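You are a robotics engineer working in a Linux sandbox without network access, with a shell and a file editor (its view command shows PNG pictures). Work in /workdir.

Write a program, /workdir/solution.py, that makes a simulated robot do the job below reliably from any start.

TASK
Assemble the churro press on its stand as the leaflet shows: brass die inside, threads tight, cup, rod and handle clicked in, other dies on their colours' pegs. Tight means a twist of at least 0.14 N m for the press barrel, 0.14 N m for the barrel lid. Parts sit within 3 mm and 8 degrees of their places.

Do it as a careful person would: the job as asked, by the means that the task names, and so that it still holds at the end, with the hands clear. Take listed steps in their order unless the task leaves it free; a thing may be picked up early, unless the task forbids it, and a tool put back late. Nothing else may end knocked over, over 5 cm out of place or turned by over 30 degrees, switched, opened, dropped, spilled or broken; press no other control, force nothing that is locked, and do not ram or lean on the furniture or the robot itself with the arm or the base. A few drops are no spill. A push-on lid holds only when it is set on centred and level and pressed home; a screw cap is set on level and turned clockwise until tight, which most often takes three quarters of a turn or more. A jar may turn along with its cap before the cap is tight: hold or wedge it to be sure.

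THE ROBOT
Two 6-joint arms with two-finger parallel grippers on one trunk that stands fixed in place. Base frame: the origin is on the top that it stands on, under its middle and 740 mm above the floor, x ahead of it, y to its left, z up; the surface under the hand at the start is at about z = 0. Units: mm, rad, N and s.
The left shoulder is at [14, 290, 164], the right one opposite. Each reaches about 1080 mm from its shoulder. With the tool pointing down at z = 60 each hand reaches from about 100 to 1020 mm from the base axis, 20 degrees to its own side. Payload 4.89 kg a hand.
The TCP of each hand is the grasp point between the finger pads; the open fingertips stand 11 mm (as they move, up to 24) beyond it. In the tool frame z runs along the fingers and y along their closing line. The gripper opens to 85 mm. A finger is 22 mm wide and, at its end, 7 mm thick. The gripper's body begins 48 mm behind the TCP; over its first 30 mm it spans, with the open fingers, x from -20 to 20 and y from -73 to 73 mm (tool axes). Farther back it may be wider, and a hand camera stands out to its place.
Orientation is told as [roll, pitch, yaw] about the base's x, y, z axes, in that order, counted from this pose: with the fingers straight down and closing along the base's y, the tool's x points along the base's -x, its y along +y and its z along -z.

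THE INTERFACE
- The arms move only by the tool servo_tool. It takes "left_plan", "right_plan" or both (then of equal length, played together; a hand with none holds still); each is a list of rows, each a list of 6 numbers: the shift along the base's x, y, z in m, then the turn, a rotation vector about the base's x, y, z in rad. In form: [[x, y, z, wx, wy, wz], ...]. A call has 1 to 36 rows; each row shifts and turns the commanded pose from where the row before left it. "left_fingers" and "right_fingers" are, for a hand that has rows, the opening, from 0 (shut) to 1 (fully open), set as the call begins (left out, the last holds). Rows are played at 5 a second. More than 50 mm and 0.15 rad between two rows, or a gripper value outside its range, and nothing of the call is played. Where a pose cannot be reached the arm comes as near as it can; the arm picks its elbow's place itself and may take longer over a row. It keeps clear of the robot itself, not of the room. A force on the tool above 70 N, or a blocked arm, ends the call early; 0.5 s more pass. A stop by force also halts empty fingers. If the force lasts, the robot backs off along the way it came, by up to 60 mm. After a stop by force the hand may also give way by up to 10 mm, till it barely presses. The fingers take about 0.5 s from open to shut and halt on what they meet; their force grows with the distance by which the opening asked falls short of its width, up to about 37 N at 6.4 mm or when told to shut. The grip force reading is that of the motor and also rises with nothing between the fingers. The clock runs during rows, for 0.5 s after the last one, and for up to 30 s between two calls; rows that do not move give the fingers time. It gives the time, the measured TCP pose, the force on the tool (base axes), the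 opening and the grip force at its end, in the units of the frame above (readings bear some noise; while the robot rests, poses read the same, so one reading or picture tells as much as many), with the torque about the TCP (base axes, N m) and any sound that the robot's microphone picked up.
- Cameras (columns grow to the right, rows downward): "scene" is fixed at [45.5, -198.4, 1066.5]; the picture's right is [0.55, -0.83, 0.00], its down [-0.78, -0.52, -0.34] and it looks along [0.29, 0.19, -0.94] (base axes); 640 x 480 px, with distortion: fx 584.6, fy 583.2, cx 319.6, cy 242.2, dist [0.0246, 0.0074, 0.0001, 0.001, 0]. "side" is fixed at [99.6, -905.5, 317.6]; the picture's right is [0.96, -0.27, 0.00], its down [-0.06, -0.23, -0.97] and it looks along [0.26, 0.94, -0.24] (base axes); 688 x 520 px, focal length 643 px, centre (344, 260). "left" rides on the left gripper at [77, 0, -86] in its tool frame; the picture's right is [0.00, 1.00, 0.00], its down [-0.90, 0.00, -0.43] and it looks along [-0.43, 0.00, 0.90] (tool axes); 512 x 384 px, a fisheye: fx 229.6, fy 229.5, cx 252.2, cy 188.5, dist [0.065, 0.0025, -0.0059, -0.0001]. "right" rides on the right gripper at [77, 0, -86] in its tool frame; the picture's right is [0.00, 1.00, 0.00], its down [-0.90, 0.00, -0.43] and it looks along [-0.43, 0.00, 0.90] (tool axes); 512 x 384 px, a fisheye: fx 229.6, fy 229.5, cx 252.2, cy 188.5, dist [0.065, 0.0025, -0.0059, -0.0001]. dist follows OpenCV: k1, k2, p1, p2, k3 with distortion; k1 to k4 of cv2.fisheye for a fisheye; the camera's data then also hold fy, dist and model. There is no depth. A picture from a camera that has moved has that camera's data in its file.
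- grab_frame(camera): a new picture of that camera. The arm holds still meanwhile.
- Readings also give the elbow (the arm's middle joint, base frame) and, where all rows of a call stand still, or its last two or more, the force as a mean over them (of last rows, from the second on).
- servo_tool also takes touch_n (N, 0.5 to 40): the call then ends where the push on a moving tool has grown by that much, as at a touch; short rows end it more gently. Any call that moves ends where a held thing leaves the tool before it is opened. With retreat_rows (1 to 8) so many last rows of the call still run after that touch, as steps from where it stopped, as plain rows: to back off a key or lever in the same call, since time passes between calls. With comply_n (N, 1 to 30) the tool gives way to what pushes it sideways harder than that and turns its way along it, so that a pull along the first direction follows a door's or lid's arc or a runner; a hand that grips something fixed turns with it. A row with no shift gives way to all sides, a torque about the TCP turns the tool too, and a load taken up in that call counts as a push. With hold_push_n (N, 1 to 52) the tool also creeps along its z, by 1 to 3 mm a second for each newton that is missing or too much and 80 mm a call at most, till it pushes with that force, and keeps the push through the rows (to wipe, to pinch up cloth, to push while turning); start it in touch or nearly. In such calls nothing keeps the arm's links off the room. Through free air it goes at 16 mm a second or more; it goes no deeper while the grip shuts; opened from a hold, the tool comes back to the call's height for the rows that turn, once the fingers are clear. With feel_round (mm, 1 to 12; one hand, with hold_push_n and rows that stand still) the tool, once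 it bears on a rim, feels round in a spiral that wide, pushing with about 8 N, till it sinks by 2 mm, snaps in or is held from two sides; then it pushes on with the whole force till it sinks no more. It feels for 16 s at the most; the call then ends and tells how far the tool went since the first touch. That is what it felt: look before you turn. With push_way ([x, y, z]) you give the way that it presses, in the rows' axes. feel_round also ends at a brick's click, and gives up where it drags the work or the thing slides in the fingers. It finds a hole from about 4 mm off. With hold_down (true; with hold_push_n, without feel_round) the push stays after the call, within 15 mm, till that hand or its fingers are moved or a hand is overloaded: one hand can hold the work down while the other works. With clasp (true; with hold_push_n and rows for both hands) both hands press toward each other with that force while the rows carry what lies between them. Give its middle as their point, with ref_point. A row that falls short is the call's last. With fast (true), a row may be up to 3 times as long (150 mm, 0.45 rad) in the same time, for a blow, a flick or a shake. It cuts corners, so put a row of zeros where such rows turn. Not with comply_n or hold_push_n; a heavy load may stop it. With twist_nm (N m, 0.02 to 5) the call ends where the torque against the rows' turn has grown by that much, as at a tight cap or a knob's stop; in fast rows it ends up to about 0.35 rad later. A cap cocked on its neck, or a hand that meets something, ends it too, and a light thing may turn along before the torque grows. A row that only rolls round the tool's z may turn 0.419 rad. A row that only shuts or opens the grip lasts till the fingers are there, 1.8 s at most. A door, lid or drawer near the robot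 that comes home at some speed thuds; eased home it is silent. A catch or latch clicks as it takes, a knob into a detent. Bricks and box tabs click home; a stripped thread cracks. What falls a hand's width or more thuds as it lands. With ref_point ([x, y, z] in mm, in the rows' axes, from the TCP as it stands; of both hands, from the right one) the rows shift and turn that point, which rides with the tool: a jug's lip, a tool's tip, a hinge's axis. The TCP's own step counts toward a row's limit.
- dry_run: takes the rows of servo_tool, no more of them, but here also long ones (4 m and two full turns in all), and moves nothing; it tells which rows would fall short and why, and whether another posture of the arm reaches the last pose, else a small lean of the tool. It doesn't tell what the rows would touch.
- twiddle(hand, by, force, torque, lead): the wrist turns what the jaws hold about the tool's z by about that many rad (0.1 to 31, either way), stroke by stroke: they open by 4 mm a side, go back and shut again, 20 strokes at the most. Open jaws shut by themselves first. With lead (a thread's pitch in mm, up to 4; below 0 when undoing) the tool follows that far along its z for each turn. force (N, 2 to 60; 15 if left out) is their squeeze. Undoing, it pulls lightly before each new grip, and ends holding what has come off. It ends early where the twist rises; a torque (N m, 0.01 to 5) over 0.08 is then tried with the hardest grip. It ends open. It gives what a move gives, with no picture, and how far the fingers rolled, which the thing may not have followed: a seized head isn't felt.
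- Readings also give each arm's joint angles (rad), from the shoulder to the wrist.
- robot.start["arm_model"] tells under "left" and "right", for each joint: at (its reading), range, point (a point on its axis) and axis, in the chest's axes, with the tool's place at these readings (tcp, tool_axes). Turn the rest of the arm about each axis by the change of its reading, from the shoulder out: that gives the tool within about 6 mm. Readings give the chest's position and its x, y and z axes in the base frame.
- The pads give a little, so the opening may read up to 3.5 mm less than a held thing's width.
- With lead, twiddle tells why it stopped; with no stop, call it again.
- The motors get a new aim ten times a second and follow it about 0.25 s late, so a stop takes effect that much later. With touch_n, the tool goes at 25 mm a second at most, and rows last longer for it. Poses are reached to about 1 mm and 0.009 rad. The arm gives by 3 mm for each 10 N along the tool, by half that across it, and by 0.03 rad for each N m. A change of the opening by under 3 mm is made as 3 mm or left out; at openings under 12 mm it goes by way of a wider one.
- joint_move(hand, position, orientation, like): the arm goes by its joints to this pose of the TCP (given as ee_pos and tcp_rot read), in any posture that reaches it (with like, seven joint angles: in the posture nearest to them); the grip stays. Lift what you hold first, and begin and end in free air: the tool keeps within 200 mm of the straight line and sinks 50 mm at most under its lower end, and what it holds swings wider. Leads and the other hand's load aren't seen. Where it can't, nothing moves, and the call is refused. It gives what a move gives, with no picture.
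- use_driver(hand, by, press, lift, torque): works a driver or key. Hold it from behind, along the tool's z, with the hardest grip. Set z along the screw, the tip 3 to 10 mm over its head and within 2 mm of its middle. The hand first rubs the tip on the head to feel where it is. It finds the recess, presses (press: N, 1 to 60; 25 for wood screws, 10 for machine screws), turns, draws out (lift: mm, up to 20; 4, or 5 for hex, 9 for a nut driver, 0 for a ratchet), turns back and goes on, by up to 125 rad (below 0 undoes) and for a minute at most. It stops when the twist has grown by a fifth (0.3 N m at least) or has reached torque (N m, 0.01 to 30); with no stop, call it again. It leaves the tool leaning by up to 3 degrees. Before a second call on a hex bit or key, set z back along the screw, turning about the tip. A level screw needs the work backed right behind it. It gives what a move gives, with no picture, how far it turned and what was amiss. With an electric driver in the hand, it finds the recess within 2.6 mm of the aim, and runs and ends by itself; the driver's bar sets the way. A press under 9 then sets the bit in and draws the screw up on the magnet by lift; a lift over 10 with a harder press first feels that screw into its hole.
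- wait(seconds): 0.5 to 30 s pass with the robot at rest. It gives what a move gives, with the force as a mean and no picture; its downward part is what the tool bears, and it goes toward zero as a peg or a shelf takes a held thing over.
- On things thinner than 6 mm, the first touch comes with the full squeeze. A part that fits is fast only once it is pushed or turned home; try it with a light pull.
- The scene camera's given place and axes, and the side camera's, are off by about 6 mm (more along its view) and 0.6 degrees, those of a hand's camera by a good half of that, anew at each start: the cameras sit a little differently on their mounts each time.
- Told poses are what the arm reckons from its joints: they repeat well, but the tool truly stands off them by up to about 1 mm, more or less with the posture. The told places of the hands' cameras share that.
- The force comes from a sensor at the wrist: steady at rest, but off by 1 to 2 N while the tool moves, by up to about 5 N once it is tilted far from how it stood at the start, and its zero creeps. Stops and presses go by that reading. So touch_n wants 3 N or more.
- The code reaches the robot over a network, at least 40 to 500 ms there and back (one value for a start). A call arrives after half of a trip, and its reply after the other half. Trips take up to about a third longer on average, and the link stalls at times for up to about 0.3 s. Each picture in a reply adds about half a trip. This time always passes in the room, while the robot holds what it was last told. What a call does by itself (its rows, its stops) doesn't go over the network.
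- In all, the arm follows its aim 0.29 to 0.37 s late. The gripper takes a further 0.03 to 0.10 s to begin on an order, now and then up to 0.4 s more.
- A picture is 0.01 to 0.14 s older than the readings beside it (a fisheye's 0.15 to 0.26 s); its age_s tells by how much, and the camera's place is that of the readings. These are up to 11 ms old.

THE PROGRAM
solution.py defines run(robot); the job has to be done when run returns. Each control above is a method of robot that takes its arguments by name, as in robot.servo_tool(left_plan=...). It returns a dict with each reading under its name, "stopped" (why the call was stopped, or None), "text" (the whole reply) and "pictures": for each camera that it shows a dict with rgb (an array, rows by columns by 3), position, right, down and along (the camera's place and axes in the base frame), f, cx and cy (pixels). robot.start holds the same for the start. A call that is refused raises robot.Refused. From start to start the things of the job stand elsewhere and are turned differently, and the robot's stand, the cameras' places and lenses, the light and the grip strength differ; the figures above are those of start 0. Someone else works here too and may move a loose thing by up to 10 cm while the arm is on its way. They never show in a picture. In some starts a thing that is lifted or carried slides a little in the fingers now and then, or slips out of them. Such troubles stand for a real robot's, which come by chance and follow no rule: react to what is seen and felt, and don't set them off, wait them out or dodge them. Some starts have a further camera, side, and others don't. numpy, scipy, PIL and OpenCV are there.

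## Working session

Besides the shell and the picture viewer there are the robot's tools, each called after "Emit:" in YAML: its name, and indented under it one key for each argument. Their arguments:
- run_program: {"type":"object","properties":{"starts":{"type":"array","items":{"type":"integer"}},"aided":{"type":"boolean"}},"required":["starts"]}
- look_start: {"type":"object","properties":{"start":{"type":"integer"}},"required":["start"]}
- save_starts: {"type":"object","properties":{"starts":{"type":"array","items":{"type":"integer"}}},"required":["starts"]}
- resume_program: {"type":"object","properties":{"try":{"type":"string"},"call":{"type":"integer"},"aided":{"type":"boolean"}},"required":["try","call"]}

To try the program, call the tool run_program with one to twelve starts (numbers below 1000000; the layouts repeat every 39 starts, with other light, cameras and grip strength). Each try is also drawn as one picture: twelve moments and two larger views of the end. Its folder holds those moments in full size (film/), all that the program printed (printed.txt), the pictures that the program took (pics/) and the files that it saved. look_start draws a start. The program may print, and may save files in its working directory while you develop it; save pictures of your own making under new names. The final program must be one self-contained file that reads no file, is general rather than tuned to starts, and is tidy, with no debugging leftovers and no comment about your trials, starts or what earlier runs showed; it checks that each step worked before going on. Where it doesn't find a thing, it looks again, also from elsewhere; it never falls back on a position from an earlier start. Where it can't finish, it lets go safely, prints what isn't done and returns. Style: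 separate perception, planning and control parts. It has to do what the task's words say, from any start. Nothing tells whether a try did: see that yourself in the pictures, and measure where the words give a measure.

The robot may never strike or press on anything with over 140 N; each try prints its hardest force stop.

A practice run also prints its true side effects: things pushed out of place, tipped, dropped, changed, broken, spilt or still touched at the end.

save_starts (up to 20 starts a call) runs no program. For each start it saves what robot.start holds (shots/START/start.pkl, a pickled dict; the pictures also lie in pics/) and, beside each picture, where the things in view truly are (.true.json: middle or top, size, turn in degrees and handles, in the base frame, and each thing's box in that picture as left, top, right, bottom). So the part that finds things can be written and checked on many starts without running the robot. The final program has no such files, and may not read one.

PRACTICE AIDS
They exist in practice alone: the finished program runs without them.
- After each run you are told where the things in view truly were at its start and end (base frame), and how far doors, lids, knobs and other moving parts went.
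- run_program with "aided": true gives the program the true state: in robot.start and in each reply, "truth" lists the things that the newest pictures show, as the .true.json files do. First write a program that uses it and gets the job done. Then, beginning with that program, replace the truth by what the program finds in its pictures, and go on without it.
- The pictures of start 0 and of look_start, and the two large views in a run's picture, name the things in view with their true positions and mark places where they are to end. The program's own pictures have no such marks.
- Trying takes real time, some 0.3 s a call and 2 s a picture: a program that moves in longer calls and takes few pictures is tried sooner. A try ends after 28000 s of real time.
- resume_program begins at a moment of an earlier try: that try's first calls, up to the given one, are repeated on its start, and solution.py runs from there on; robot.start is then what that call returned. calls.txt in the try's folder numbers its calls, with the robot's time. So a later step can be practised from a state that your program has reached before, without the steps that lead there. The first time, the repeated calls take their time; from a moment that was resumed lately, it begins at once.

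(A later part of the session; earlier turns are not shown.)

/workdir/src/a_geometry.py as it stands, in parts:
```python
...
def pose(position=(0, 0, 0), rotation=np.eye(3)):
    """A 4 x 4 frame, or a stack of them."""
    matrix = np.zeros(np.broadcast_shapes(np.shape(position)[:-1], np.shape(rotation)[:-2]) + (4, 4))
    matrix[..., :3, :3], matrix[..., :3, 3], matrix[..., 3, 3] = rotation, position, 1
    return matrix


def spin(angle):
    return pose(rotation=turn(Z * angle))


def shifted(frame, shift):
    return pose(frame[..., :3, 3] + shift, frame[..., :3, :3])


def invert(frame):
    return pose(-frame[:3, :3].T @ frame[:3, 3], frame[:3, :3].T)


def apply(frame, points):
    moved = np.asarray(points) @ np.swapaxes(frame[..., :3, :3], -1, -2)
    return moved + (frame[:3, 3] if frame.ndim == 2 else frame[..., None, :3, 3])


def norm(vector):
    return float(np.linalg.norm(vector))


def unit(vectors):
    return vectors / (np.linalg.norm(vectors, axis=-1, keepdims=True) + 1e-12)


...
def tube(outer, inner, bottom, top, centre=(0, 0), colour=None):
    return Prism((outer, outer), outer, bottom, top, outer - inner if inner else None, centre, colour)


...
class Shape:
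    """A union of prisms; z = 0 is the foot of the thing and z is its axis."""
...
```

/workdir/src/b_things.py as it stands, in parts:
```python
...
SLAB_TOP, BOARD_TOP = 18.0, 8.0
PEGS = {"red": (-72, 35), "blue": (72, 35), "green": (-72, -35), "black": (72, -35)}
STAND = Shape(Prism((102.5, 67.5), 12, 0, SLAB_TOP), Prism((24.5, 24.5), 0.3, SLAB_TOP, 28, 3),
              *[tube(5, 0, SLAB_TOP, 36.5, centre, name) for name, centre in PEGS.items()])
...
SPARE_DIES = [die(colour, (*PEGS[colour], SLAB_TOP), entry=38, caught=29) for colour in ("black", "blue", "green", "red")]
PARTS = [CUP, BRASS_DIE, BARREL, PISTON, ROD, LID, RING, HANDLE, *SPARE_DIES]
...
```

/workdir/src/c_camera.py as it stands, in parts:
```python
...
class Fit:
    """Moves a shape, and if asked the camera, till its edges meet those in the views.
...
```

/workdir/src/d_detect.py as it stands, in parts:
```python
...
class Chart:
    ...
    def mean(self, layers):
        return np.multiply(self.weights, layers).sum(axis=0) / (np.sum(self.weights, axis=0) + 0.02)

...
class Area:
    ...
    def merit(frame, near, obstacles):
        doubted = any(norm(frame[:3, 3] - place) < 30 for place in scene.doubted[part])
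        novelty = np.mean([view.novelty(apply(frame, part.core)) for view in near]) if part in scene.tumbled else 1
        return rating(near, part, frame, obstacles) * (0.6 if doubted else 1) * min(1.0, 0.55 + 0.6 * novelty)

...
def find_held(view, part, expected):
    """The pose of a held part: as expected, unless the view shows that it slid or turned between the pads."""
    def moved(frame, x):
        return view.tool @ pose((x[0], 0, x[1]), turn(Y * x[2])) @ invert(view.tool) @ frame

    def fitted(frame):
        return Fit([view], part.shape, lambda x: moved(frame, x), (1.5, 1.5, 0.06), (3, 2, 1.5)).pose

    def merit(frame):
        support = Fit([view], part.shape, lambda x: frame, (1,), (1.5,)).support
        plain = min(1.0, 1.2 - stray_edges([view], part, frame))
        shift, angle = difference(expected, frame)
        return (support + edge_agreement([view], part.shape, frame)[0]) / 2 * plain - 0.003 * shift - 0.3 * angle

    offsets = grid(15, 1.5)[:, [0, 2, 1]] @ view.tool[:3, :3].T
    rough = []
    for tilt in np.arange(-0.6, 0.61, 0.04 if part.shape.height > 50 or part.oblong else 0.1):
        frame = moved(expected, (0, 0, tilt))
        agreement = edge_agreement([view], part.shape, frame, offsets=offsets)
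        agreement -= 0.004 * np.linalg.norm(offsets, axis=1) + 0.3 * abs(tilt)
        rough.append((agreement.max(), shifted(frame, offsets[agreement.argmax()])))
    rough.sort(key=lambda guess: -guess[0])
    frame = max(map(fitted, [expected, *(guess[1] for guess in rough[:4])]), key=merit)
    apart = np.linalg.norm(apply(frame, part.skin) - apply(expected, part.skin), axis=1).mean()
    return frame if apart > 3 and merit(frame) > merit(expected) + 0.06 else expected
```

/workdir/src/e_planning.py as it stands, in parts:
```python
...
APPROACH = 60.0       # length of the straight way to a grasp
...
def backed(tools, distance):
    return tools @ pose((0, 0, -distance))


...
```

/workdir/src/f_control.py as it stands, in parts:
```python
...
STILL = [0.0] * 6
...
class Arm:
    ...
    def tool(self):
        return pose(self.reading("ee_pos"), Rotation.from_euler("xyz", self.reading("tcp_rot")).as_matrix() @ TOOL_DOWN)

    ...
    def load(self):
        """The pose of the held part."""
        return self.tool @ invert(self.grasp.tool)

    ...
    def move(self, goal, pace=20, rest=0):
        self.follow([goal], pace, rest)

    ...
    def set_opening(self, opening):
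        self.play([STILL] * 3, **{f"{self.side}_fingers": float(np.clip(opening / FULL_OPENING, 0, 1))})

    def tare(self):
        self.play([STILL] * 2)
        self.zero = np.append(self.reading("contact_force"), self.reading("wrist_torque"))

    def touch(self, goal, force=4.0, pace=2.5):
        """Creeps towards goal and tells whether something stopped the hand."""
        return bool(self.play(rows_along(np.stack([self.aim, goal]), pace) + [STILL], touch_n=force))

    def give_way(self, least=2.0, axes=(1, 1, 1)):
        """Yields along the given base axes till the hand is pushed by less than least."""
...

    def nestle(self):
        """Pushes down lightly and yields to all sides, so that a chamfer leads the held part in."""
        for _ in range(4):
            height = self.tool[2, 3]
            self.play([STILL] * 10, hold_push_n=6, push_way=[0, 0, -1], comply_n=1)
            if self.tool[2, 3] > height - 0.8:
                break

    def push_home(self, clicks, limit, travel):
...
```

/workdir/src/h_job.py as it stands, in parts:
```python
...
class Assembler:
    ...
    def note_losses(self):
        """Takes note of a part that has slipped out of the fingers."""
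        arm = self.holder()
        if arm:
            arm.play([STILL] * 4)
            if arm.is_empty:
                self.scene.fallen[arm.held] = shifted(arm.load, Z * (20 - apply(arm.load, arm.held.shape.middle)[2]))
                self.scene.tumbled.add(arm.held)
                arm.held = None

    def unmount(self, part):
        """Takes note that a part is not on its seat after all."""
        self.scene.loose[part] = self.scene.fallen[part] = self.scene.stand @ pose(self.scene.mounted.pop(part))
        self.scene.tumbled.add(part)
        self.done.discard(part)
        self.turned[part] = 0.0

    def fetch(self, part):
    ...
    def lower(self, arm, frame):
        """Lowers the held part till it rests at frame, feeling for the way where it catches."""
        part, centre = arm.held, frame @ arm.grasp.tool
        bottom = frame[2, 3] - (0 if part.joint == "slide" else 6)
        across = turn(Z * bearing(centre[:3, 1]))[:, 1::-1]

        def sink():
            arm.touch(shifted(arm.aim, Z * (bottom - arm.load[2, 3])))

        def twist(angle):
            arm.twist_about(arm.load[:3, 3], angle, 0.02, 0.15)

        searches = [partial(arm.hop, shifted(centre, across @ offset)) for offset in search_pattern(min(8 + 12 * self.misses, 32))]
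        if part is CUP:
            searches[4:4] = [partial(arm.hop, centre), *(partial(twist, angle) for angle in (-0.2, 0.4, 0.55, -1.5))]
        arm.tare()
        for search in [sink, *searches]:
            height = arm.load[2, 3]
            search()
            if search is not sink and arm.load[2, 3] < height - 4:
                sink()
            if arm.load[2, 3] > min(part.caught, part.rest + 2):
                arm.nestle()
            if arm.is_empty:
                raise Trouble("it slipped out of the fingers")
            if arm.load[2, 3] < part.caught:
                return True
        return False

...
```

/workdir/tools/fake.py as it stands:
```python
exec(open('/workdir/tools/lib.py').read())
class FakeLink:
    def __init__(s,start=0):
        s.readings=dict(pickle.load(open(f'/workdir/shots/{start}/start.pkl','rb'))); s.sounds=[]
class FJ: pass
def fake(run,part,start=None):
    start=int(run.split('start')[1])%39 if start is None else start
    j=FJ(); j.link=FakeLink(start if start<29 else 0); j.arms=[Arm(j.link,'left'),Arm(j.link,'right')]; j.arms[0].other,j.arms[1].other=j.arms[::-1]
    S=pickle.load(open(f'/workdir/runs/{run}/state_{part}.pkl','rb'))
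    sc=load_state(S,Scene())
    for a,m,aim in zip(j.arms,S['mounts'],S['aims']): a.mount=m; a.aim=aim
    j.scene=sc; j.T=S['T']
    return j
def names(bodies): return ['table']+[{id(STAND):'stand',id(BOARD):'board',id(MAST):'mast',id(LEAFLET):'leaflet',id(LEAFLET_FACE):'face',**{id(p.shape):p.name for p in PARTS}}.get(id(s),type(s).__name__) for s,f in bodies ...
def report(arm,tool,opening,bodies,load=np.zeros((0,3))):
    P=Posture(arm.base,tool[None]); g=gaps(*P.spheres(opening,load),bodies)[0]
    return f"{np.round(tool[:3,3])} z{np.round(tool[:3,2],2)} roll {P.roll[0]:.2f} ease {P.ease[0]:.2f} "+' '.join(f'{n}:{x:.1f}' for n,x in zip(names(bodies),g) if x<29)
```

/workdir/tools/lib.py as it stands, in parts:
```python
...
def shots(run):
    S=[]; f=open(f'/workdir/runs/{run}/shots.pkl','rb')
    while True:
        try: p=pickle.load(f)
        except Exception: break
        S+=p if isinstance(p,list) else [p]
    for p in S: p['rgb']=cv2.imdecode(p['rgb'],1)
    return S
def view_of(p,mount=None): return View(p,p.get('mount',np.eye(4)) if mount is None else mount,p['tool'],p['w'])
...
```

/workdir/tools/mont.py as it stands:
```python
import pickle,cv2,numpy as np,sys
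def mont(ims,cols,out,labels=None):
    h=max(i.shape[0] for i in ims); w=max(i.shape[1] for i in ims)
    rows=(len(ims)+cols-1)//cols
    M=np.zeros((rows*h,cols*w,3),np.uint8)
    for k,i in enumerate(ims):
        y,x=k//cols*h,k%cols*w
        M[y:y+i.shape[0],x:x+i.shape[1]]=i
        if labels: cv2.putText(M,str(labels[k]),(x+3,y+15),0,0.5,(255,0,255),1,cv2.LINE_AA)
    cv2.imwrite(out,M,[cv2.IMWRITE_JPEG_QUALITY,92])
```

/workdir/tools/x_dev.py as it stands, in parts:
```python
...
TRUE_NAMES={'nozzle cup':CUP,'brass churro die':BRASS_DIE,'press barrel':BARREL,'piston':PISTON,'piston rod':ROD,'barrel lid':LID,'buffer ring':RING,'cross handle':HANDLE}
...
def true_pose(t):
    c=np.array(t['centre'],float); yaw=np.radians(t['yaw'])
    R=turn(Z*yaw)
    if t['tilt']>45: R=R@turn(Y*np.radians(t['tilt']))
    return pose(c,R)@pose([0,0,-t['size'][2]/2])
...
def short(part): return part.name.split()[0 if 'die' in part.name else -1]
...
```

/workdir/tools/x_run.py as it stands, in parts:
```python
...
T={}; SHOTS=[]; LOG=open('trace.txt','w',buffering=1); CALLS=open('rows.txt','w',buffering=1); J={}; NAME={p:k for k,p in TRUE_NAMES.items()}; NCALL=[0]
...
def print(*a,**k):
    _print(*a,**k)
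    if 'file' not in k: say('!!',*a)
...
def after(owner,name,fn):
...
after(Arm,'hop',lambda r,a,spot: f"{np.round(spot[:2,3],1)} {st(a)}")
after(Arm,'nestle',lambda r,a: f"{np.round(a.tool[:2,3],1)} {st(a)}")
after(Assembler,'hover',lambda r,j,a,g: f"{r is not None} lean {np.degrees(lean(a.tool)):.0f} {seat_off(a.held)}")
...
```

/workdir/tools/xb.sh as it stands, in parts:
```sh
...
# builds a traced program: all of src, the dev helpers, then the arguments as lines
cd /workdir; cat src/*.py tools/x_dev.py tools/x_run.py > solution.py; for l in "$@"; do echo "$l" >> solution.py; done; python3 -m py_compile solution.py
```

```bash
cd /workdir; for r in runs/025*; do [ $r = runs/025_start18 ] && continue; echo "## $r"; grep -E "!!|SLID|hop|nestle|MOVED|False|doubt|missed|dry|no route" $r/trace.txt | grep -v "twist_about False" | grep -v "touch False"| cut -c1-150; done | head -150
```

```text
## runs/025_start11
  86    184 nestle [265. -13.] left F[-0.5  1.2  6.8] tw -0.01 w 58.0 foot 20.8 
 523    989 !! green die: the left arm was stopped: stopped in row 3 (left hand): the held thing left the tool; the commanded pose is now the measured
 579   1082 find_held plan d[ 0.5 -0.9 -0.5] tilt 0.1/0 SLID [-2.5 -0.   2.4] rot 1.1 fit d[ 1.1  2.2 -1.9] tilt 1.2/0 
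 586   1098 nestle [282.5 -98.4] left F[ 0.6 -1.6  5.1] tw 0.01 w 40.0 foot 17.6 
 622   1162 find_held plan d[-0.1 -1.3 -0.4] tilt 0.4/0 SLID [-2.4  0.   2.3] rot 0.2 fit d[-0.3  1.7 -1.7] tilt 0.5/0 
 629   1177 nestle [217.2 -85.6] left F[-0.9  0.6  5.5] tw 0.02 w 40.7 foot 17.6 
 637   1192 !! The churro press is assembled.
## runs/025_start12
 610   1023 nestle [217.2 177. ] left F[2.1 1.5 6.3] tw 0.05 w 40.8 foot 19.0 
 620   1036 !! The churro press is assembled.
## runs/025_start13
  86    179 nestle [219.1 -74.7] left F[-0.6  0.9  8.1] tw -0.01 w 58.1 foot 20.0 
 492    920    dry: left hand would fall short: row 10, 11, 12, 13, 14 (row 10: the arm would meet the robot's body; short by 1.0 mm and 0.105 rad; an
 520    974 nestle [299.7 -61.9] left F[0.1 3.6 8.1] tw 0.04 w 40.6 foot 18.9 
 550   1025    dry: right hand would fall short: row 13, 14 (row 13: the arm would meet the robot's body; short by 26.0 mm and 0.157 rad; another post
 551   1025    dry: right hand would fall short: row 13, 14 (row 13: the arm would meet the robot's body; short by 7.0 mm and 0.07 rad; another postur
 571   1070 nestle [131.4 -88.1] right F[ 0.4 -2.3  8.9] tw -0.02 w 40.2 foot 18.9 
 609   1138 nestle [162.1 -10.6] left F[-1.  -1.1  5.2] tw 0.01 w 40.6 foot 18.9 
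 617   1150 !! The churro press is assembled.
## runs/025_start14
  86    172 nestle [229.3 -78.2] left F[-0.3  0.6  3.5] tw -0.01 w 58.0 foot 20.2 
 309    562 confirm False right d[ 40.7 -36.3   5.2] tilt 10.4/0 
 309    562 !! barrel lid: it has moved
 316    572 missed ['barrel lid'] 
 316    572 inspect False 0.82 d[ 0.1 -0.3 -0.5] tilt 0.0/0 
 428    784    dry: right hand would fall short: row 11, 12, 13, 14 (row 11: the arm would meet the robot's body; short by 1.0 mm and 0.07 rad; anothe
 429    784    dry: right hand would fall short: row 11, 12, 13, 14 (row 11: the arm would meet the robot's body; short by 1.0 mm and 0.07 rad; anothe
 516    940 nestle [ 300.2 -126.3] left F[-1.5  1.6  5.9] tw -0.04 w 40.8 foot 18.8 
 592   1072 nestle [ 145.2 -104.1] right F[0.3 0.9 5.8] tw -0.01 w 40.8 foot 19.4 
 623   1120 find_held plan d[-0.2  0.9 -0.4] tilt 0.2/0 SLID [-2.1  0.   2.6] rot 0.7 fit d[-0.7 -1.9 -2.1] tilt 0.9/0 
 631   1137 nestle [165.7 -23.8] left F[-0.3 -1.1  5.3] tw 0.00 w 40.4 foot 17.2 
 640   1151 !! The churro press is assembled.
## runs/025_start15
  87    191 nestle [310.6  91.8] left F[2.2 0.9 7.2] tw -0.01 w 57.5 foot 20.1 
 505    996 !! blue die: the left arm was stopped: stopped in row 3 (left hand): the held thing left the tool; the commanded pose is now the measured 
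 635   1234 nestle [226.7 112.6] left F[-1.1 -0.7  5.7] tw 0.07 w 40.7 foot 19.0 
 643   1247 !! The churro press is assembled.
## runs/025_start17
  86    177 nestle [286.4  66.6] left F[ 0.7 -0.8  4.1] tw -0.01 w 58.0 foot 20.4 
 401    773 nestle [286.5  66.4] right F[ 1.3 -0.5  7. ] tw 0.02 w 26.0 foot 156.4 
 482    923 nestle [264.5 148.6] left F[-1.   0.   3.8] tw -0.02 w 40.8 foot 19.2 
 494    939    dry: left hand would fall short: row 10, 11, 12, 13, 14 (row 10: the arm would meet the robot's body; short by 2.0 mm and 0.105 rad; an
 510    967    dry: left hand would fall short: row 4, 5, 6, 7, 8, 9, 10, 11 (row 4: the arm would meet the robot's body; short by 26.0 mm and 0.262 r
 511    967    dry: left hand would fall short: row 4, 5, 6, 7, 8, 9, 10 (row 4: the arm would meet the robot's body; short by 53.0 mm and 0.541 rad; 
 512    967    dry: left hand would fall short: row 3, 4, 5, 6, 7, 8, 9, 10, 11, 12, 13, 14 (row 3: the arm would meet the robot's body; short by 27.0
 602   1122 !! The churro press is assembled.
## runs/025_start19
  88    157 nestle [291.1  15.4] left F[-0.7  1.   6.7] tw 0.00 w 58.1 foot 20.2 
 140    230 nestle [291.4  15.8] left F[-0.7 -0.8  5.2] tw 0.00 w 40.8 foot 43.0 
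 433    749 !! cross handle: the right arm was stopped: stopped in row 1 (right hand): the held thing left the tool; the commanded pose is now the mea
 601   1013 nestle [209.6 -13.2] left F[-1.2  1.6  2.5] tw -0.01 w 40.1 foot 35.7 
 602   1015 hop [210.8 -11.6] left F[-0.6  0.3 -0.1] tw -0.02 w 40.1 foot 36.4 
 603   1018 nestle [210.5 -11.3] left F[-1.5  0.   2.1] tw -0.01 w 40.1 foot 36.1 
 604   1019 hop [208.3 -14.7] left F[-0.1  1.6  0. ] tw -0.03 w 40.1 foot 36.7 
 605   1022 nestle [208.6 -14.4] left F[-0.3  2.   2.3] tw -0.02 w 40.1 foot 36.6 
 606   1023 hop [211.5 -13.4] left F[-1.3  0.1 -0.3] tw -0.01 w 40.1 foot 36.8 
 607   1026 nestle [210.9 -13.2] left F[-1.7  0.5  2.3] tw -0.01 w 40.1 foot 36.8 
 608   1028 hop [208.8 -11.2] left F[-0.2 -0.1 -0.3] tw 0.00 w 40.1 foot 29.7 
 642   1080 !! red die: the left arm was stopped: stopped in row 4 (left hand): the held thing left the tool; the commanded pose is now the measured o
 705   1167 nestle [219.2  62. ] left F[-0.6  0.2  2.9] tw -0.01 w 40.3 foot 35.4 
 706   1169 hop [220.9  62.4] left F[ 0.3 -0.4 -0.2] tw 0.03 w 40.3 foot 36.9 
 707   1172 nestle [220.1  63. ] left F[-1.  -0.3  4.6] tw 0.00 w 40.3 foot 36.2 
 708   1174 hop [216.9  63. ] left F[ 0.7 -0.5 -0.2] tw 0.01 w 40.3 foot 29.5 
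 716   1185 !! The churro press is assembled.
## runs/025_start20
 276    550 nestle [269.9 -12.8] right F[ 0.  -0.2  5.8] tw 0.01 w 11.6 foot 74.9 
 395    793 nestle [268.6 -13. ] right F[ 0.7 -0.6  5. ] tw 0.02 w 25.7 foot 156.4 
 431    859 nestle [267.1 -10.4] right F[-0.3 -1.   3.3] tw 0.00 w 24.0 foot 208.7 
 432    861 hop [265.9  -8.1] right F[-0.3 -0.3  0.6] tw 0.00 w 24.0 foot 208.5 
 433    864 nestle [265.9  -7.5] right F[-0.5 -0.6  5.2] tw 0.00 w 24.0 foot 208.4 
 434    866 hop [268.2 -11.4] right F[-0.1  0.1  0.9] tw 0.00 w 24.0 foot 208.8 
 435    869 nestle [267.9 -11.7] right F[-0.4 -0.4  5.3] tw 0.00 w 24.0 foot 208.7 
 436    871 hop [267.9  -7.9] right F[-0.1 -0.3  0.9] tw 0.01 w 24.0 foot 208.5 
 437    874 nestle [268.4  -7.9] right F[-0.3 -0.6  5.4] tw 0.00 w 24.0 foot 208.5 
 438    875 hop [265.   -9.9] right F[ 0.2 -0.2  0.3] tw 0.00 w 24.0 foot 208.7 
 439    878 nestle [264.8  -9.8] right F[-0.2 -1.   4.7] tw 0.00 w 24.0 foot 208.7 
 440    880 hop [269.   -9.6] right F[-0.6 -0.2  0.5] tw 0.00 w 24.0 foot 207.7 
 443    889 nestle [267.4  -9.9] right F[-0.7  0.1  5.2] tw 0.00 w 24.0 foot 199.9 
 487    969 nestle [276.  -98.1] left F[ 0.1 -1.4  5.2] tw 0.01 w 40.8 foot 18.9 
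 558   1102 nestle [196.2  32.8] left F[-1.   1.1  6.3] tw 0.03 w 40.8 foot 18.9 
 593   1161 nestle [249.2  70.4] left F[-1.4  0.   5.3] tw 0.05 w 40.0 foot 20.3 
 601   1174 !! The churro press is assembled.
## runs/025_start21
 163    290 !! press barrel: the right arm was stopped: stopped in row 4 (right hand): the held thing left the tool; the commanded pose is now the mea
 221    390 nestle [247.8  28.7] right F[-1.5  0.8  4.7] tw -0.09 w 49.1 foot 45.5 
 280    509 MOVED mould lid [445.0, -362.0, -186.0] [445.0, -452.0, -186.0]
 281    509 MOVED mould lid [445.0, -452.0, -186.0] [445.0, -362.0, -186.0]
 281    509 MOVED mould lid [445.0, -362.0, -186.0] [445.0, -452.0, -186.0]
 282    515 MOVED mould lid [445.0, -452.0, -186.0] [445.0, -362.0, -186.0]
 282    515 MOVED mould lid [445.0, -362.0, -186.0] [445.0, -452.0, -186.0]
 283    515 MOVED mould lid [445.0, -452.0, -186.0] [445.0, -362.0, -186.0]
 283    515 MOVED mould lid [445.0, -362.0, -186.0] [445.0, -452.0, -186.0]
 284    517 MOVED mould lid [445.0, -452.0, -186.0] [445.0, -362.0, -186.0]
 327    584 find_held plan d[-0.1  0.1  1.8] tilt 0.2/0 SLID [-1.4  0.   2.9] rot 0.1 fit d[ 0.9  1.  -1.1] tilt 0.2/0 
 435    784 MOVED grip stud [335.0, -450.0, -179.0] [270.0, -450.0, -179.0]
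 436    784 MOVED grip stud [270.0, -450.0, -179.0] [335.0, -450.0, -179.0]
 436    784 MOVED grip stud [335.0, -450.0, -179.0] [270.0, -450.0, -179.0]
 437    784 MOVED grip stud [270.0, -450.0, -179.0] [335.0, -450.0, -179.0]
 437    784 MOVED grip stud [335.0, -450.0, -179.0] [270.0, -450.0, -179.0]
 438    790 MOVED grip stud [270.0, -450.0, -179.0] [335.0, -450.0, -179.0]
 438    790 MOVED grip stud [335.0, -450.0, -179.0] [270.0, -450.0, -179.0]
 439    790 MOVED grip stud [270.0, -450.0, -179.0] [335.0, -450.0, -179.0]
 439    790 MOVED grip stud [335.0, -450.0, -179.0] [270.0, -450.0, -179.0]
 440    796 MOVED grip stud [270.0, -450.0, -179.0] [335.0, -450.0, -179.0]
 440    796 MOVED grip stud [335.0, -450.0, -179.0] [270.0, -450.0, -179.0]
 441    796 MOVED grip stud [270.0, -450.0, -179.0] [335.0, -450.0, -179.0]
 441    796 MOVED grip stud [335.0, -450.0, -179.0] [270.0, -450.0, -179.0]
 442    798 MOVED grip stud [270.0, -450.0, -179.0] [335.0, -450.0, -179.0]
 442    798 MOVED grip stud [335.0, -450.0, -179.0] [270.0, -450.0, -179.0]
 443    798 MOVED grip stud [270.0, -450.0, -179.0] [335.0, -450.0, -179.0]
 443    798 MOVED grip stud [335.0, -450.0, -179.0] [270.0, -450.0, -179.0]
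 444    799 MOVED grip stud [270.0, -450.0, -179.0] [335.0, -450.0, -179.0]
 444    799 MOVED grip stud [335.0, -450.0, -179.0] [270.0, -450.0, -179.0]
 445    800 MOVED grip stud [270.0, -450.0, -179.0] [335.0, -450.0, -179.0]
 445    800 MOVED grip stud [335.0, -450.0, -179.0] [270.0, -450.0, -179.0]
 446    802 MOVED grip stud [270.0, -450.0, -179.0] [335.0, -450.0, -179.0]
 446    802 MOVED grip stud [335.0, -450.0, -179.0] [270.0, -450.0, -179.0]
 447    804 MOVED grip stud [270.0, -450.0, -179.0] [335.0, -450.0, -179.0]
 447    804 MOVED grip stud [335.0, -450.0, -179.0] [270.0, -450.0, -179.0]
 448    806 MOVED grip stud [270.0, -450.0, -179.0] [335.0, -450.0, -179.0]
 448    806 MOVED grip stud [335.0, -450.0, -179.0] [270.0, -450.0, -179.0]
 449    808 MOVED grip stud [270.0, -450.0, -179.0] [335.0, -450.0, -179.0]
 449    808 MOVED grip stud [335.0, -450.0, -179.0] [270.0, -450.0, -179.0]
 450    808 MOVED grip stud [270.0, -450.0, -179.0] [335.0, -450.0, -179.0]
 450    808 MOVED grip stud [335.0, -450.0, -179.0] [270.0, -450.0, -179.0]
 451    808 MOVED grip stud [270.0, -450.0, -179.0] [335.0, -450.0, -179.0]
 451    808 MOVED grip stud [335.0, -450.0, -179.0] [270.0, -450.0, -179.0]
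 452    810 MOVED grip stud [270.0, -450.0, -179.0] [335.0, -450.0, -179.0]
 461    830 nestle [245.4  38.4] right F[ 0.6 -0.1  5.5] tw 0.00 w 24.8 foot 153.7 
 471    845 MOVED grip stud [335.0, -450.0, -179.0] [270.0, -450.0, -179.0]
 471    845 MOVED grip stud [270.0, -450.0, -179.0] [335.0, -450.0, -179.0]
 472    845 MOVED grip stud [335.0, -450.0, -179.0] [270.0, -450.0, -179.0]
 472    845 MOVED grip stud [270.0, -450.0, -179.0] [335.0, -450.0, -179.0]
 473    845 MOVED grip stud [335.0, -450.0, -179.0] [270.0, -450.0, -179.0]
 473    845 MOVED grip stud [270.0, -450.0, -179.0] [335.0, -450.0, -179.0]
 474    851 MOVED grip stud [335.0, -450.0, -179.0] [270.0, -450.0, -179.0]
 541    961 nestle [228.4 116.5] left F[ 0.7 -1.5  6.1] tw 0.00 w 40.4 foot 19.2 
 648   1125 nestle [268.8 -49.4] left F[-1.9  2.7 10.2] tw 0.00 w 40.0 foot 19.0 
 658   1140 !! The churro press is assembled.
```

```bash
cd /workdir; ls runs/025_start19; for r in runs/019* runs/022* runs/025* runs/024*; do grep -E "left the tool" $r/rows.txt | while read l; do n=$(echo $l | cut -d' ' -f1); g=$(grep -E "grip (left|right)" $r/trace.txt | awk -v n=$n '$1<n' | tail -1 | awk '{print $1, $2}'); p=$(grep "=====" $r/trace.txt | awk -v n=$n '$1<n' | tail -1 | awk '{print $4,$5}'); echo "${r#runs/} $p grip@$g :: $(echo $l | cut -d' ' -f1-7) $(echo $l | grep -o 'w [0-9.]* stopped in row [0-9]*')"; done; done 2>/dev/null | grep -v start18
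```

```text
calls.txt
film
film.png
pics
printed.txt
rows.txt
shots.pkl
solution.py
state_barrel.pkl
state_black.pkl
state_blue.pkl
state_brass.pkl
state_cup.pkl
state_green.pkl
state_handle.pkl
state_lid.pkl
state_piston.pkl
state_red.pkl
state_ring.pkl
state_rod.pkl
trace.txt
022_start16 black die grip@503 884 :: 509 891.6 l 18 [303.6, 232.7, 225.6] w 0.0 stopped in row 8
022_start25 barrel lid grip@328 546 :: 388 655.5 r 3 [243.0, -104.1, 178.9] w 37.2 stopped in row 2
022_start25 buffer ring grip@406 682 :: 447 740.2 r 9 [241.8, -105.4, 190.9] w 40.0 stopped in row 4
022_start25 buffer ring grip@406 682 :: 476 779.5 r 9 [241.1, -105.1, 189.0] w 40.0 stopped in row 4
022_start25 buffer ring grip@406 682 :: 502 813.4 r 9 [243.9, -103.9, 179.6] w 34.0 stopped in row 1
022_start25 buffer ring grip@406 682 :: 528 847.7 r 3 [243.4, -102.7, 179.0] w 36.0 stopped in row 3
022_start8 black die grip@529 881 :: 534 887.3 l 2 [356.7, 413.7, 232.7] w 17.9 stopped in row 2
022_start9 brass die grip@130 224 :: 135 229.4 l 2 [527.0, 215.5, 166.4] w 2.5 stopped in row 2
022_start9 piston rod grip@295 523 :: 300 531.7 r 21 [355.3, -49.9, 290.8] w 0.0 stopped in row 16
022_start9 blue die grip@902 1710 :: 906 1714.0 l 3 [275.3, 391.2, 122.4] w 0.0 stopped in row 3
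025_start11 green die grip@519 984 :: 523 988.8 l 3 [401.8, 236.9, 121.4] w 9.7 stopped in row 3
025_start15 blue die grip@501 991 :: 505 995.9 l 3 [239.7, 373.7, 121.4] w 0.0 stopped in row 3
025_start19 cross handle grip@428 744 :: 433 748.6 r 20 [292.5, -401.3, 158.0] w 0.0 stopped in row 1
025_start19 red die grip@637 1074 :: 642 1079.9 l 13 [175.1, 178.8, 108.2] w 0.0 stopped in row 4
025_start21 press barrel grip@158 285 :: 163 290.2 r 22 [386.6, -150.1, 116.0] w 0.0 stopped in row 4
024_start15  grip@122 274 :: 127 282.3 r 18 [327.4, 16.0, 275.5] w 0.0 stopped in row 18
024_start15  grip@183 391 :: 184 393.1 r 7 [223.3, -235.5, 65.7] w 0.0 stopped in row 7
```

```bash
cd /workdir; grep -H "SLID" runs/019*/trace.txt runs/022*/trace.txt runs/025*/trace.txt | sed 's|runs/||; s|/trace.txt:||' | cut -c1-170
cat > tools/final.py <<'E'
exec(open('/workdir/tools/lib.py').read())
NAME={p:k for k,p in TRUE_NAMES.items()}
for run in sys.argv[1:]:
    run=os.path.basename(run); S=shots(run); T=S[-1]['truth']
    if 'marble stand' not in T: continue
    st=true_pose(T['marble stand']); out=[]
    for p in PARTS:
        t=T[NAME[p]]; d=apply(invert(st),np.array(t['centre'],float))-(p.seat+p.shape.middle)
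        if norm(d[:2])>1.5 or abs(d[2])>1.1 or 3<t['tilt']<177: out.append(f"{short(p)} {np.round(d,1)} t{t['tilt']}")
    print(run,' | '.join(out))
E
python3 tools/final.py runs/019* runs/022* runs/025*
```

```text
022_start10  80    155 find_held plan d[-0.2 -0.1  4.3] tilt 0.4/1 yaw -3.5 SLID [-1.6  0.   6.4] rot 2.2 fit d[ 1.2 -0.9 -2.1] tilt 2.1/1 yaw -3.5 
022_start10  86    163 find_held plan d[1.3 0.2 5.2] tilt 0.1/4 yaw -0.2 SLID [0.5 0.  5.8] rot 1.3 fit d[ 0.7  0.6 -0.5] tilt 1.3/4 yaw -0.2 
022_start2 413    763 find_held plan d[0.6 0.4 3.1] tilt 0.2/4 yaw -0.1 SLID [-0.3  0.   2.7] rot 3.9 fit d[0.5 0.5 0.4] tilt 4.1/4 yaw -0.1 
022_start6 557    986 find_held plan d[-0.8 -0.5 -0.1] tilt 0.2/0 SLID [-2.6  0.   3.8] rot 2.4 fit d[ 2.9 -0.8 -2.7] tilt 2.5/0 
022_start9 198    337 find_held plan d[-0.5  1.   2.1] tilt 0.5/2 SLID [-3.3  0.   2.5] rot 2.3 fit d[ 0.1  0.3 -1.9] tilt 1.8/2 
025_start11 579   1082 find_held plan d[ 0.5 -0.9 -0.5] tilt 0.1/0 SLID [-2.5 -0.   2.4] rot 1.1 fit d[ 1.1  2.2 -1.9] tilt 1.2/0 
025_start11 622   1162 find_held plan d[-0.1 -1.3 -0.4] tilt 0.4/0 SLID [-2.4  0.   2.3] rot 0.2 fit d[-0.3  1.7 -1.7] tilt 0.5/0 
025_start14 623   1120 find_held plan d[-0.2  0.9 -0.4] tilt 0.2/0 SLID [-2.1  0.   2.6] rot 0.7 fit d[-0.7 -1.9 -2.1] tilt 0.9/0 
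025_start18 287    515 find_held plan d[-0.2  0.4 14.9] tilt 0.4/1 SLID [ 3.6  0.  10.6] rot 1.6 fit d[ 1.  -2.8  4.3] tilt 1.9/1 
025_start18 988   1869 find_held plan d[ 0.3  0.2 -1.1] tilt 0.3/13 SLID [ 0.4 -0.  -1.2] rot 13.2 fit d[-0.1 -0.3  0. ] tilt 13.5/13 
025_start181117   2081 find_held plan d[ 0.5 -0.2 -0.6] tilt 0.3/23 SLID [ 0.8 -0.  -1.6] rot 21.3 fit d[ 0.  -1.2  0.9] tilt 21.1/23 
025_start181122   2090 find_held plan d[0.2 1.1 0.7] tilt 0.1/25 SLID [-3.   0.   3.3] rot 22.1 fit d[ 0.5 -1.1 -3.1] tilt 22.2/25 
025_start181610   2931 find_held plan d[ -58.9 -341.8   47.9] tilt 1.4/0 SLID [-2.8 -0.  -5.6] rot 0.7 fit d[ -59.3 -341.9   54.2] tilt 1.5/0 
025_start21 327    584 find_held plan d[-0.1  0.1  1.8] tilt 0.2/0 SLID [-1.4  0.   2.9] rot 0.1 fit d[ 0.9  1.  -1.1] tilt 0.2/0 
019_start0 
019_start1 black [-1.   1.7  1. ] t0 | red [-0.4 -2.   1. ] t0
019_start3 black [0.6 1.6 1. ] t0 | blue [  41.9 -399.4  -10. ] t0
019_start4 handle [ -0.3 -30.1  25. ] t0 | black [-137.3 -327.   -10. ] t0 | blue [ -50.8 -392.7  -10. ] t0 | green [ -12.9 -141.4  -10. ] t0 | red [ 233.6 -255.1  -18. ] t0
022_start10 cup [-1551.5  -601.6  -759. ] t180 | brass [-302.5  -68.3  -35. ] t0 | barrel [ 35.8 269.5 -61. ] t90 | piston [ 93.  384.5 -50. ] t24 | rod [171.5 382.4 -62.5] t0 | lid [ 134.8  187.2 -130.5] t0 | ring [ 188.4  258.4 -148. ] t0 | handle [ 254.    88.2 -191. ] t6 | black [0.3 1.9 1. ] t0 | green [-0.   1.6  1. ] t0
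022_start16 green [0.2 1.8 1. ] t0
022_start2 blue [ 1.5 -1.   1. ] t0
022_start25 
022_start3 red [ 1.4 -0.7  1. ] t0
022_start5 cup [ 256.9 -271.1  -11. ] t0 | brass [ 171.  -196.3  -35. ] t0 | barrel [-301.   -97.6  -61. ] t90 | piston [-372.6   -8.   -49. ] t0 | rod [-436.    -2.9  -62.5] t0 | lid [-218.4   36.7 -130.5] t0 | ring [-453.3   63.7 -148. ] t0 | handle [-324.3  159.8 -188. ] t0 | green [0.2 1.5 1. ] t0
022_start6 blue [-0.6 -1.7  1. ] t0
022_start7 black [1.  1.2 1. ] t0
022_start8 
022_start9 rod [ -60.3   74.  -115.5] t75 | lid [ -92.9  253.1 -130.5] t0 | ring [-237.1  294.2 -148. ] t0 | handle [ -22.2  332.3 -188. ] t0 | blue [-0.1 -1.9  1. ] t0
025_start11 
025_start12 black [-0.1  1.6  1. ] t0
025_start13 blue [-1.1 -1.7  1. ] t0
025_start14 blue [ 0.4 -1.9  1. ] t0 | green [-0.4  1.9  1. ] t0
025_start15 
025_start17 red [ 0.7 -2.3  1. ] t0
025_start18 cup [-36.9 -16.2  16. ] t95 | brass [-80.8  -3.6  -5. ] t124 | barrel [-94.2   2.9 -49. ] t95 | piston [-120.     6.6  -31. ] t127 | rod [ -12.8  -93.2 -119.5] t103 | lid [ -20.6 -263.3 -130.5] t0 | ring [ -28.1 -401.3 -148. ] t0 | handle [-139.4 -284.  -188. ] t0 | blue [ 0.9 -1.4  1. ] t0 | green [ 95.1 322.2 -10. ] t0 | red [ 97.6 333.3 -10. ] t0
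025_start19 green [0.2 2.4 1. ] t0
025_start20 
025_start21 red [ 0.8 -1.4  1. ] t0
```

```bash
cd /workdir; cat > tools/t32.py <<'E'
exec(open('/workdir/tools/lib.py').read())
NAME={p:k for k,p in TRUE_NAMES.items()}
D={p:[] for p in SPARE_DIES}
for run in sys.argv[1:]:
    run=os.path.basename(run); S=shots(run); T=S[-1]['truth']
    if 'marble stand' not in T: continue
    st=true_pose(T['marble stand'])
    for p in SPARE_DIES:
        t=T[NAME[p]]; d=apply(invert(st),np.array(t['centre'],float))-(p.seat+p.shape.middle)
        if norm(d[:2])<5: D[p].append(d[:2])
for p in D:
    a=np.array(D[p]); print(p.name,len(a),'mean',a.mean(0),'min',a.min(0),'max',a.max(0))
print(T['marble stand'])
E
python3 tools/t32.py runs/019* runs/022* runs/025*; cat start0/pics/000_scene.true.json 2>/dev/null | head -c 1500; ls start0/pics shots/0 shots/0/pics
```

```text
black die 23 mean [-0.03  0.52] min [-1.02 -0.51] max [1.08 1.91]
blue die 22 mean [ 0.   -0.86] min [-1.17 -1.93] max [1.53 0.53]
green die 22 mean [0.07 0.82] min [-1.   -0.91] max [1.15 2.37]
red die 22 mean [ 0.31 -0.44] min [-0.62 -2.3 ] max [1.39 0.98]
{'name': 'marble stand', 'centre': [245.0, 35.0, 19.0], 'size': [205.0, 135.0, 38.0], 'yaw': 133.0, 'tilt': 0, 'foot_top_z': [0.0, 38.0]}
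shots/0:
pics
start.pkl

shots/0/pics:
000_left.json
000_left.png
000_left.true.json
000_right.json
000_right.png
000_right.true.json
000_scene.json
000_scene.png
000_scene.true.json
000_side.json
000_side.png
000_side.true.json

start0/pics:
000_left.json
000_left.png
000_right.json
000_right.png
000_scene.json
000_scene.png
000_side.json
000_side.png
```

```bash
cd /workdir; cat > tools/t33.py <<'E'
exec(open('/workdir/tools/fake.py').read())
R=[]
for run in sys.argv[1:]:
    run=os.path.basename(run); S=[p for p in shots(run) if p['tag']=='calibrate']; j=fake(run,'cup'); m={a.side:a.mount for a in j.arms}
    V=[view_of(p,m[p['side']]) for p in S]; st=j.scene.stand
    slab=Fit(V,Shape(*STAND.prisms[:2]),lambda x: shifted(st@spin(x[3]),x[:3]),(3,3,1,.02),(2,1.5,1.5)).pose
    row=[]
    for name,c in PEGS.items():
        peg=Shape(tube(5,0,SLAB_TOP,36.5))
        f=Fit(V,peg,lambda x: slab@pose((c[0]+x[0],c[1]+x[1],x[2])),(2,2,1),(2,1.5,1.5))
        row+=[f.x[0]*np.sign(c[0]),f.x[1]*np.sign(c[1])]
    R.append(row); print(run,np.round(row,1))
print(np.mean(R,0))
E
python3 tools/t33.py runs/025*
```

```text
025_start11 [-0.3 -1.  -0.2 -0.9 -0.4 -1.1  0.3 -0.7]
025_start12 [ 0.1 -0.9  0.3 -0.9 -0.1 -1.   0.2 -0.9]
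025_start13 [ 0.  -1.  -0.2 -0.8  0.  -1.1 -0.1 -1.2]
025_start14 [-0.1 -1.1  0.5 -0.9 -0.  -1.  -0.  -0.7]
025_start15 [-0.  -1.   0.1 -0.9 -0.1 -1.1  0.2 -1. ]
025_start17 [-0.1 -0.9  0.1 -1.1  0.  -1.   0.2 -1.1]
025_start18 [ 0.2 -0.8  0.3 -0.8 -0.1 -1.1  0.5 -0.9]
025_start19 [ 0.1 -1.   0.4 -0.7 -0.1 -1.1  0.5 -0.8]
025_start20 [-0.2 -1.1 -0.2 -0.9 -0.1 -1.2 -0.3 -1.3]
025_start21 [ 0.1 -0.9  0.  -0.8  0.1 -1.  -0.  -1.3]
[-0.02 -0.97  0.11 -0.86 -0.06 -1.07  0.14 -0.99]
```

```bash
cd /workdir; cp -r src old/src_025; python3 - <<'E'
import re
def sub(f,a,b):
    s=open(f).read(); assert s.count(a)==1,(f,a,s.count(a)); open(f,'w').write(s.replace(a,b))
sub('src/b_things.py','{"red": (-72, 35), "blue": (72, 35), "green": (-72, -35), "black": (72, -35)}','{"red": (-72, 34), "blue": (72, 34), "green": (-72, -34), "black": (72, -34)}')
sub('src/d_detect.py','''    apart = np.linalg.norm(apply(frame, part.skin) - apply(expected, part.skin), axis=1).mean()
    return frame if apart > 3 and merit(frame) > merit(expected) + 0.06 else expected''',
'''    skin = apply(expected, part.skin)
    aside = np.linalg.norm(np.cross(apply(frame, part.skin) - skin, unit(skin - view.eye)), axis=1).mean()
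    return frame if aside > 1.7 and merit(frame) > merit(expected) + 0.06 else expected''')
sub('src/f_control.py','''    def nestle(self):
        """Pushes down lightly and yields to all sides, so that a chamfer leads the held part in."""
        for _ in range(4):
            height = self.tool[2, 3]
            self.play([STILL] * 10, hold_push_n=6, push_way=[0, 0, -1], comply_n=1)
            if self.tool[2, 3] > height - 0.8:
                break
''','''    def nestle(self, bottom):
        """Pushes down lightly and yields to all sides, so that a chamfer leads the held part in, down to bottom."""
        for _ in range(4):
            height = self.load[2, 3]
            self.play([STILL] * 10, hold_push_n=6, push_way=[0, 0, -1], comply_n=1)
            if not bottom < self.load[2, 3] < height - 0.8:
                break
        if self.load[2, 3] < bottom - 1:
            self.move(shifted(self.aim, Z * (bottom - self.load[2, 3])), pace=5, rest=1)
''')
sub('src/h_job.py','arm.nestle()','arm.nestle(bottom)')
sub('src/h_job.py','''        arm.held = None
        arm.set_opening(width + 9)
        arm.move(backed(arm.aim, 12), pace=5)
        arm.move(backed(arm.aim, APPROACH - 12), rest=2)
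''','''        arm.held = None
        for play in (9, 4):   # the fingers may be wedged against something beside the part
            arm.set_opening(width + play)
            arm.tare()
            if not arm.touch(backed(arm.aim, 12), force=8, pace=5):
                break
            arm.give_way()
        arm.move(backed(arm.aim, APPROACH - 12), rest=2)
''')
sub('tools/x_run.py',"after(Arm,'nestle',lambda r,a:","after(Arm,'nestle',lambda r,a,b:")
E
grep -h "LANDED\|FINAL" runs/024*/trace.txt | grep FINAL | cut -c13-140
```

```text
FINAL nozzle cup [417.0, 253.0, 24.0] yaw -117.0 tilt 2 d[-0.3 -0.9 -1. ] tilt 0.0/2 yaw 27.0
FINAL press barrel [503.0, 32.0, 27.0] yaw 59.0 tilt 93 d[0.2 0.5 0.3] tilt 93.2/93
FINAL piston [422.0, -244.0, 21.0] yaw -106.0 tilt 0 d[ 0.3 -0.2  0. ] tilt 0.0/0
FINAL piston rod [455.0, -46.0, 7.0] yaw 42.0 tilt 91 d[-0.4 -1.  -0.9] tilt 91.9/91
FINAL barrel lid [401.0, -309.0, 17.0] yaw 80.0 tilt 0 d[ 0.1  0.3 -0.5] tilt 0.0/0
FINAL buffer ring [354.0, -366.0, 16.0] yaw -144.0 tilt 0 d[-0.2 -0.2  0. ] tilt 0.0/0
FINAL cross handle [280.0, -149.0, 26.0] yaw 47.0 tilt 9 d[-0.   0.2 -1.7] tilt 96.0/9 yaw -0.3
FINAL nozzle cup [310.0, 178.0, 34.0] yaw -109.0 tilt 0 d[-0.6 -0.4 -1. ] tilt 0.0/0 yaw 19.0
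FINAL press barrel [425.0, -183.0, 35.0] yaw -10.0 tilt 93 d[ 0.9 -0.9 -1.1] tilt 94.3/93
FINAL piston [296.0, -63.0, 13.0] yaw -46.0 tilt 0 d[ 0.2 -0.7  0. ] tilt 0.0/0
FINAL piston rod [327.0, -228.0, 15.0] yaw -171.0 tilt 91 d[-0.1 -2.7 -2.2] tilt 92.9/91
FINAL buffer ring [326.0, 29.0, 8.0] yaw 164.0 tilt 0 d[-0.6 -0.   0. ] tilt 0.0/0
FINAL cross handle [257.0, -103.0, 15.0] yaw 104.0 tilt 5 d[-0.7 -1.  -4. ] tilt 0.0/5 yaw -0.3
FINAL nozzle cup [408.0, 331.0, 23.0] yaw 77.0 tilt 180 d[-0.5  0.5  0. ] tilt 0.0/180 yaw 13.0
FINAL press barrel [328.0, -208.0, 33.0] yaw 153.0 tilt 90 d[-0.2 -0.2 -0.8] tilt 90.3/90
FINAL piston [234.0, -177.0, 16.0] yaw 90.0 tilt 131 d[-4.4 -3.6 -3. ] tilt 180.0/131
FINAL piston rod [290.0, -189.0, 68.0] yaw -58.0 tilt 0 d[294.  462.7 -60.8] tilt 88.4/0
FINAL barrel lid [289.0, -292.0, 17.0] yaw -24.0 tilt 0 d[-0.5 -0.3 -0.5] tilt 0.0/0
FINAL buffer ring [347.0, -37.0, 12.0] yaw 39.0 tilt 90 d[-0.1  0.1 -0.3] tilt 88.9/90
FINAL cross handle [227.0, -126.0, 31.0] yaw 150.0 tilt 90 d[0.6 0.6 0.1] tilt 87.5/90 yaw 0.8
FINAL nozzle cup [299.0, 48.0, 15.0] yaw -166.0 tilt 0 d[-1.  -0.4  0. ] tilt 0.0/0 yaw -14.0
FINAL press barrel [377.0, -193.0, 27.0] yaw 153.0 tilt 92 d[-0.9 -0.5 -0.6] tilt 94.0/92
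FINAL piston [282.0, -183.0, 13.0] yaw 129.0 tilt 0 d[-0.  -0.5  0. ] tilt 0.0/0
FINAL piston rod [198.0, -176.0, 17.0] yaw -57.0 tilt 101 NONE
FINAL barrel lid [295.0, -223.0, 20.0] yaw 90.0 tilt 6 d[-0.9 -1.1 -0.9] tilt 2.2/6
FINAL buffer ring [256.0, -323.0, 16.0] yaw -170.0 tilt 0 d[-0.7 -0.6  0. ] tilt 0.0/0
FINAL cross handle [221.0, -313.0, 19.0] yaw 85.0 tilt 0 d[-1.  -0.6  0. ] tilt 0.0/0 yaw -0.1
FINAL nozzle cup [352.0, 210.0, 15.0] yaw -127.0 tilt 0 d[-1.2 -0.2  0. ] tilt 0.0/0 yaw 37.0
FINAL press barrel [477.0, -19.0, 27.0] yaw 173.0 tilt 93 d[0.2 0.1 0.5] tilt 92.7/93
FINAL piston rod [319.0, 67.0, 37.0] yaw 11.0 tilt 75 d[ 139.6 -383.7  -25.4] tilt 90.9/75
FINAL barrel lid [316.0, -38.0, 9.0] yaw -31.0 tilt 0 d[-0.5  0.2 -0.5] tilt 0.0/0
FINAL buffer ring [278.0, 41.0, 27.0] yaw -25.0 tilt 0 d[-0.8 -0.2 -1. ] tilt 0.0/0
FINAL cross handle [239.0, -239.0, 19.0] yaw 89.0 tilt 0 d[-1.1 -0.3  0. ] tilt 0.0/0 yaw -0.2
FINAL nozzle cup [382.0, 309.0, 32.0] yaw -110.0 tilt 22 d[-0.1 -0.7 -4.3] tilt 11.5/22 yaw 20.4
FINAL press barrel [407.0, -124.0, 32.0] yaw 59.0 tilt 97 d[ 0.5 -0.6 -1. ] tilt 97.4/97
FINAL piston [447.0, -379.0, 19.0] yaw 139.0 tilt 20 d[-1.2  0.2 -6. ] tilt 180.0/20
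FINAL piston rod [328.0, -137.0, 13.0] yaw -168.0 tilt 98 d[180.  606.8  -2.2] tilt 87.6/98
FINAL barrel lid [323.0, -325.0, 17.0] yaw 58.0 tilt 0 d[-0.3 -0.5 -0.5] tilt 0.0/0
FINAL buffer ring [373.0, -244.0, 16.0] yaw 171.0 tilt 0 d[ 0.1 -0.6  0. ] tilt 0.0/0
FINAL cross handle [194.0, 9.0, 11.0] yaw -16.0 tilt 180 d[-0.  -0.1  0. ] tilt 0.0/180 yaw 0.2
```

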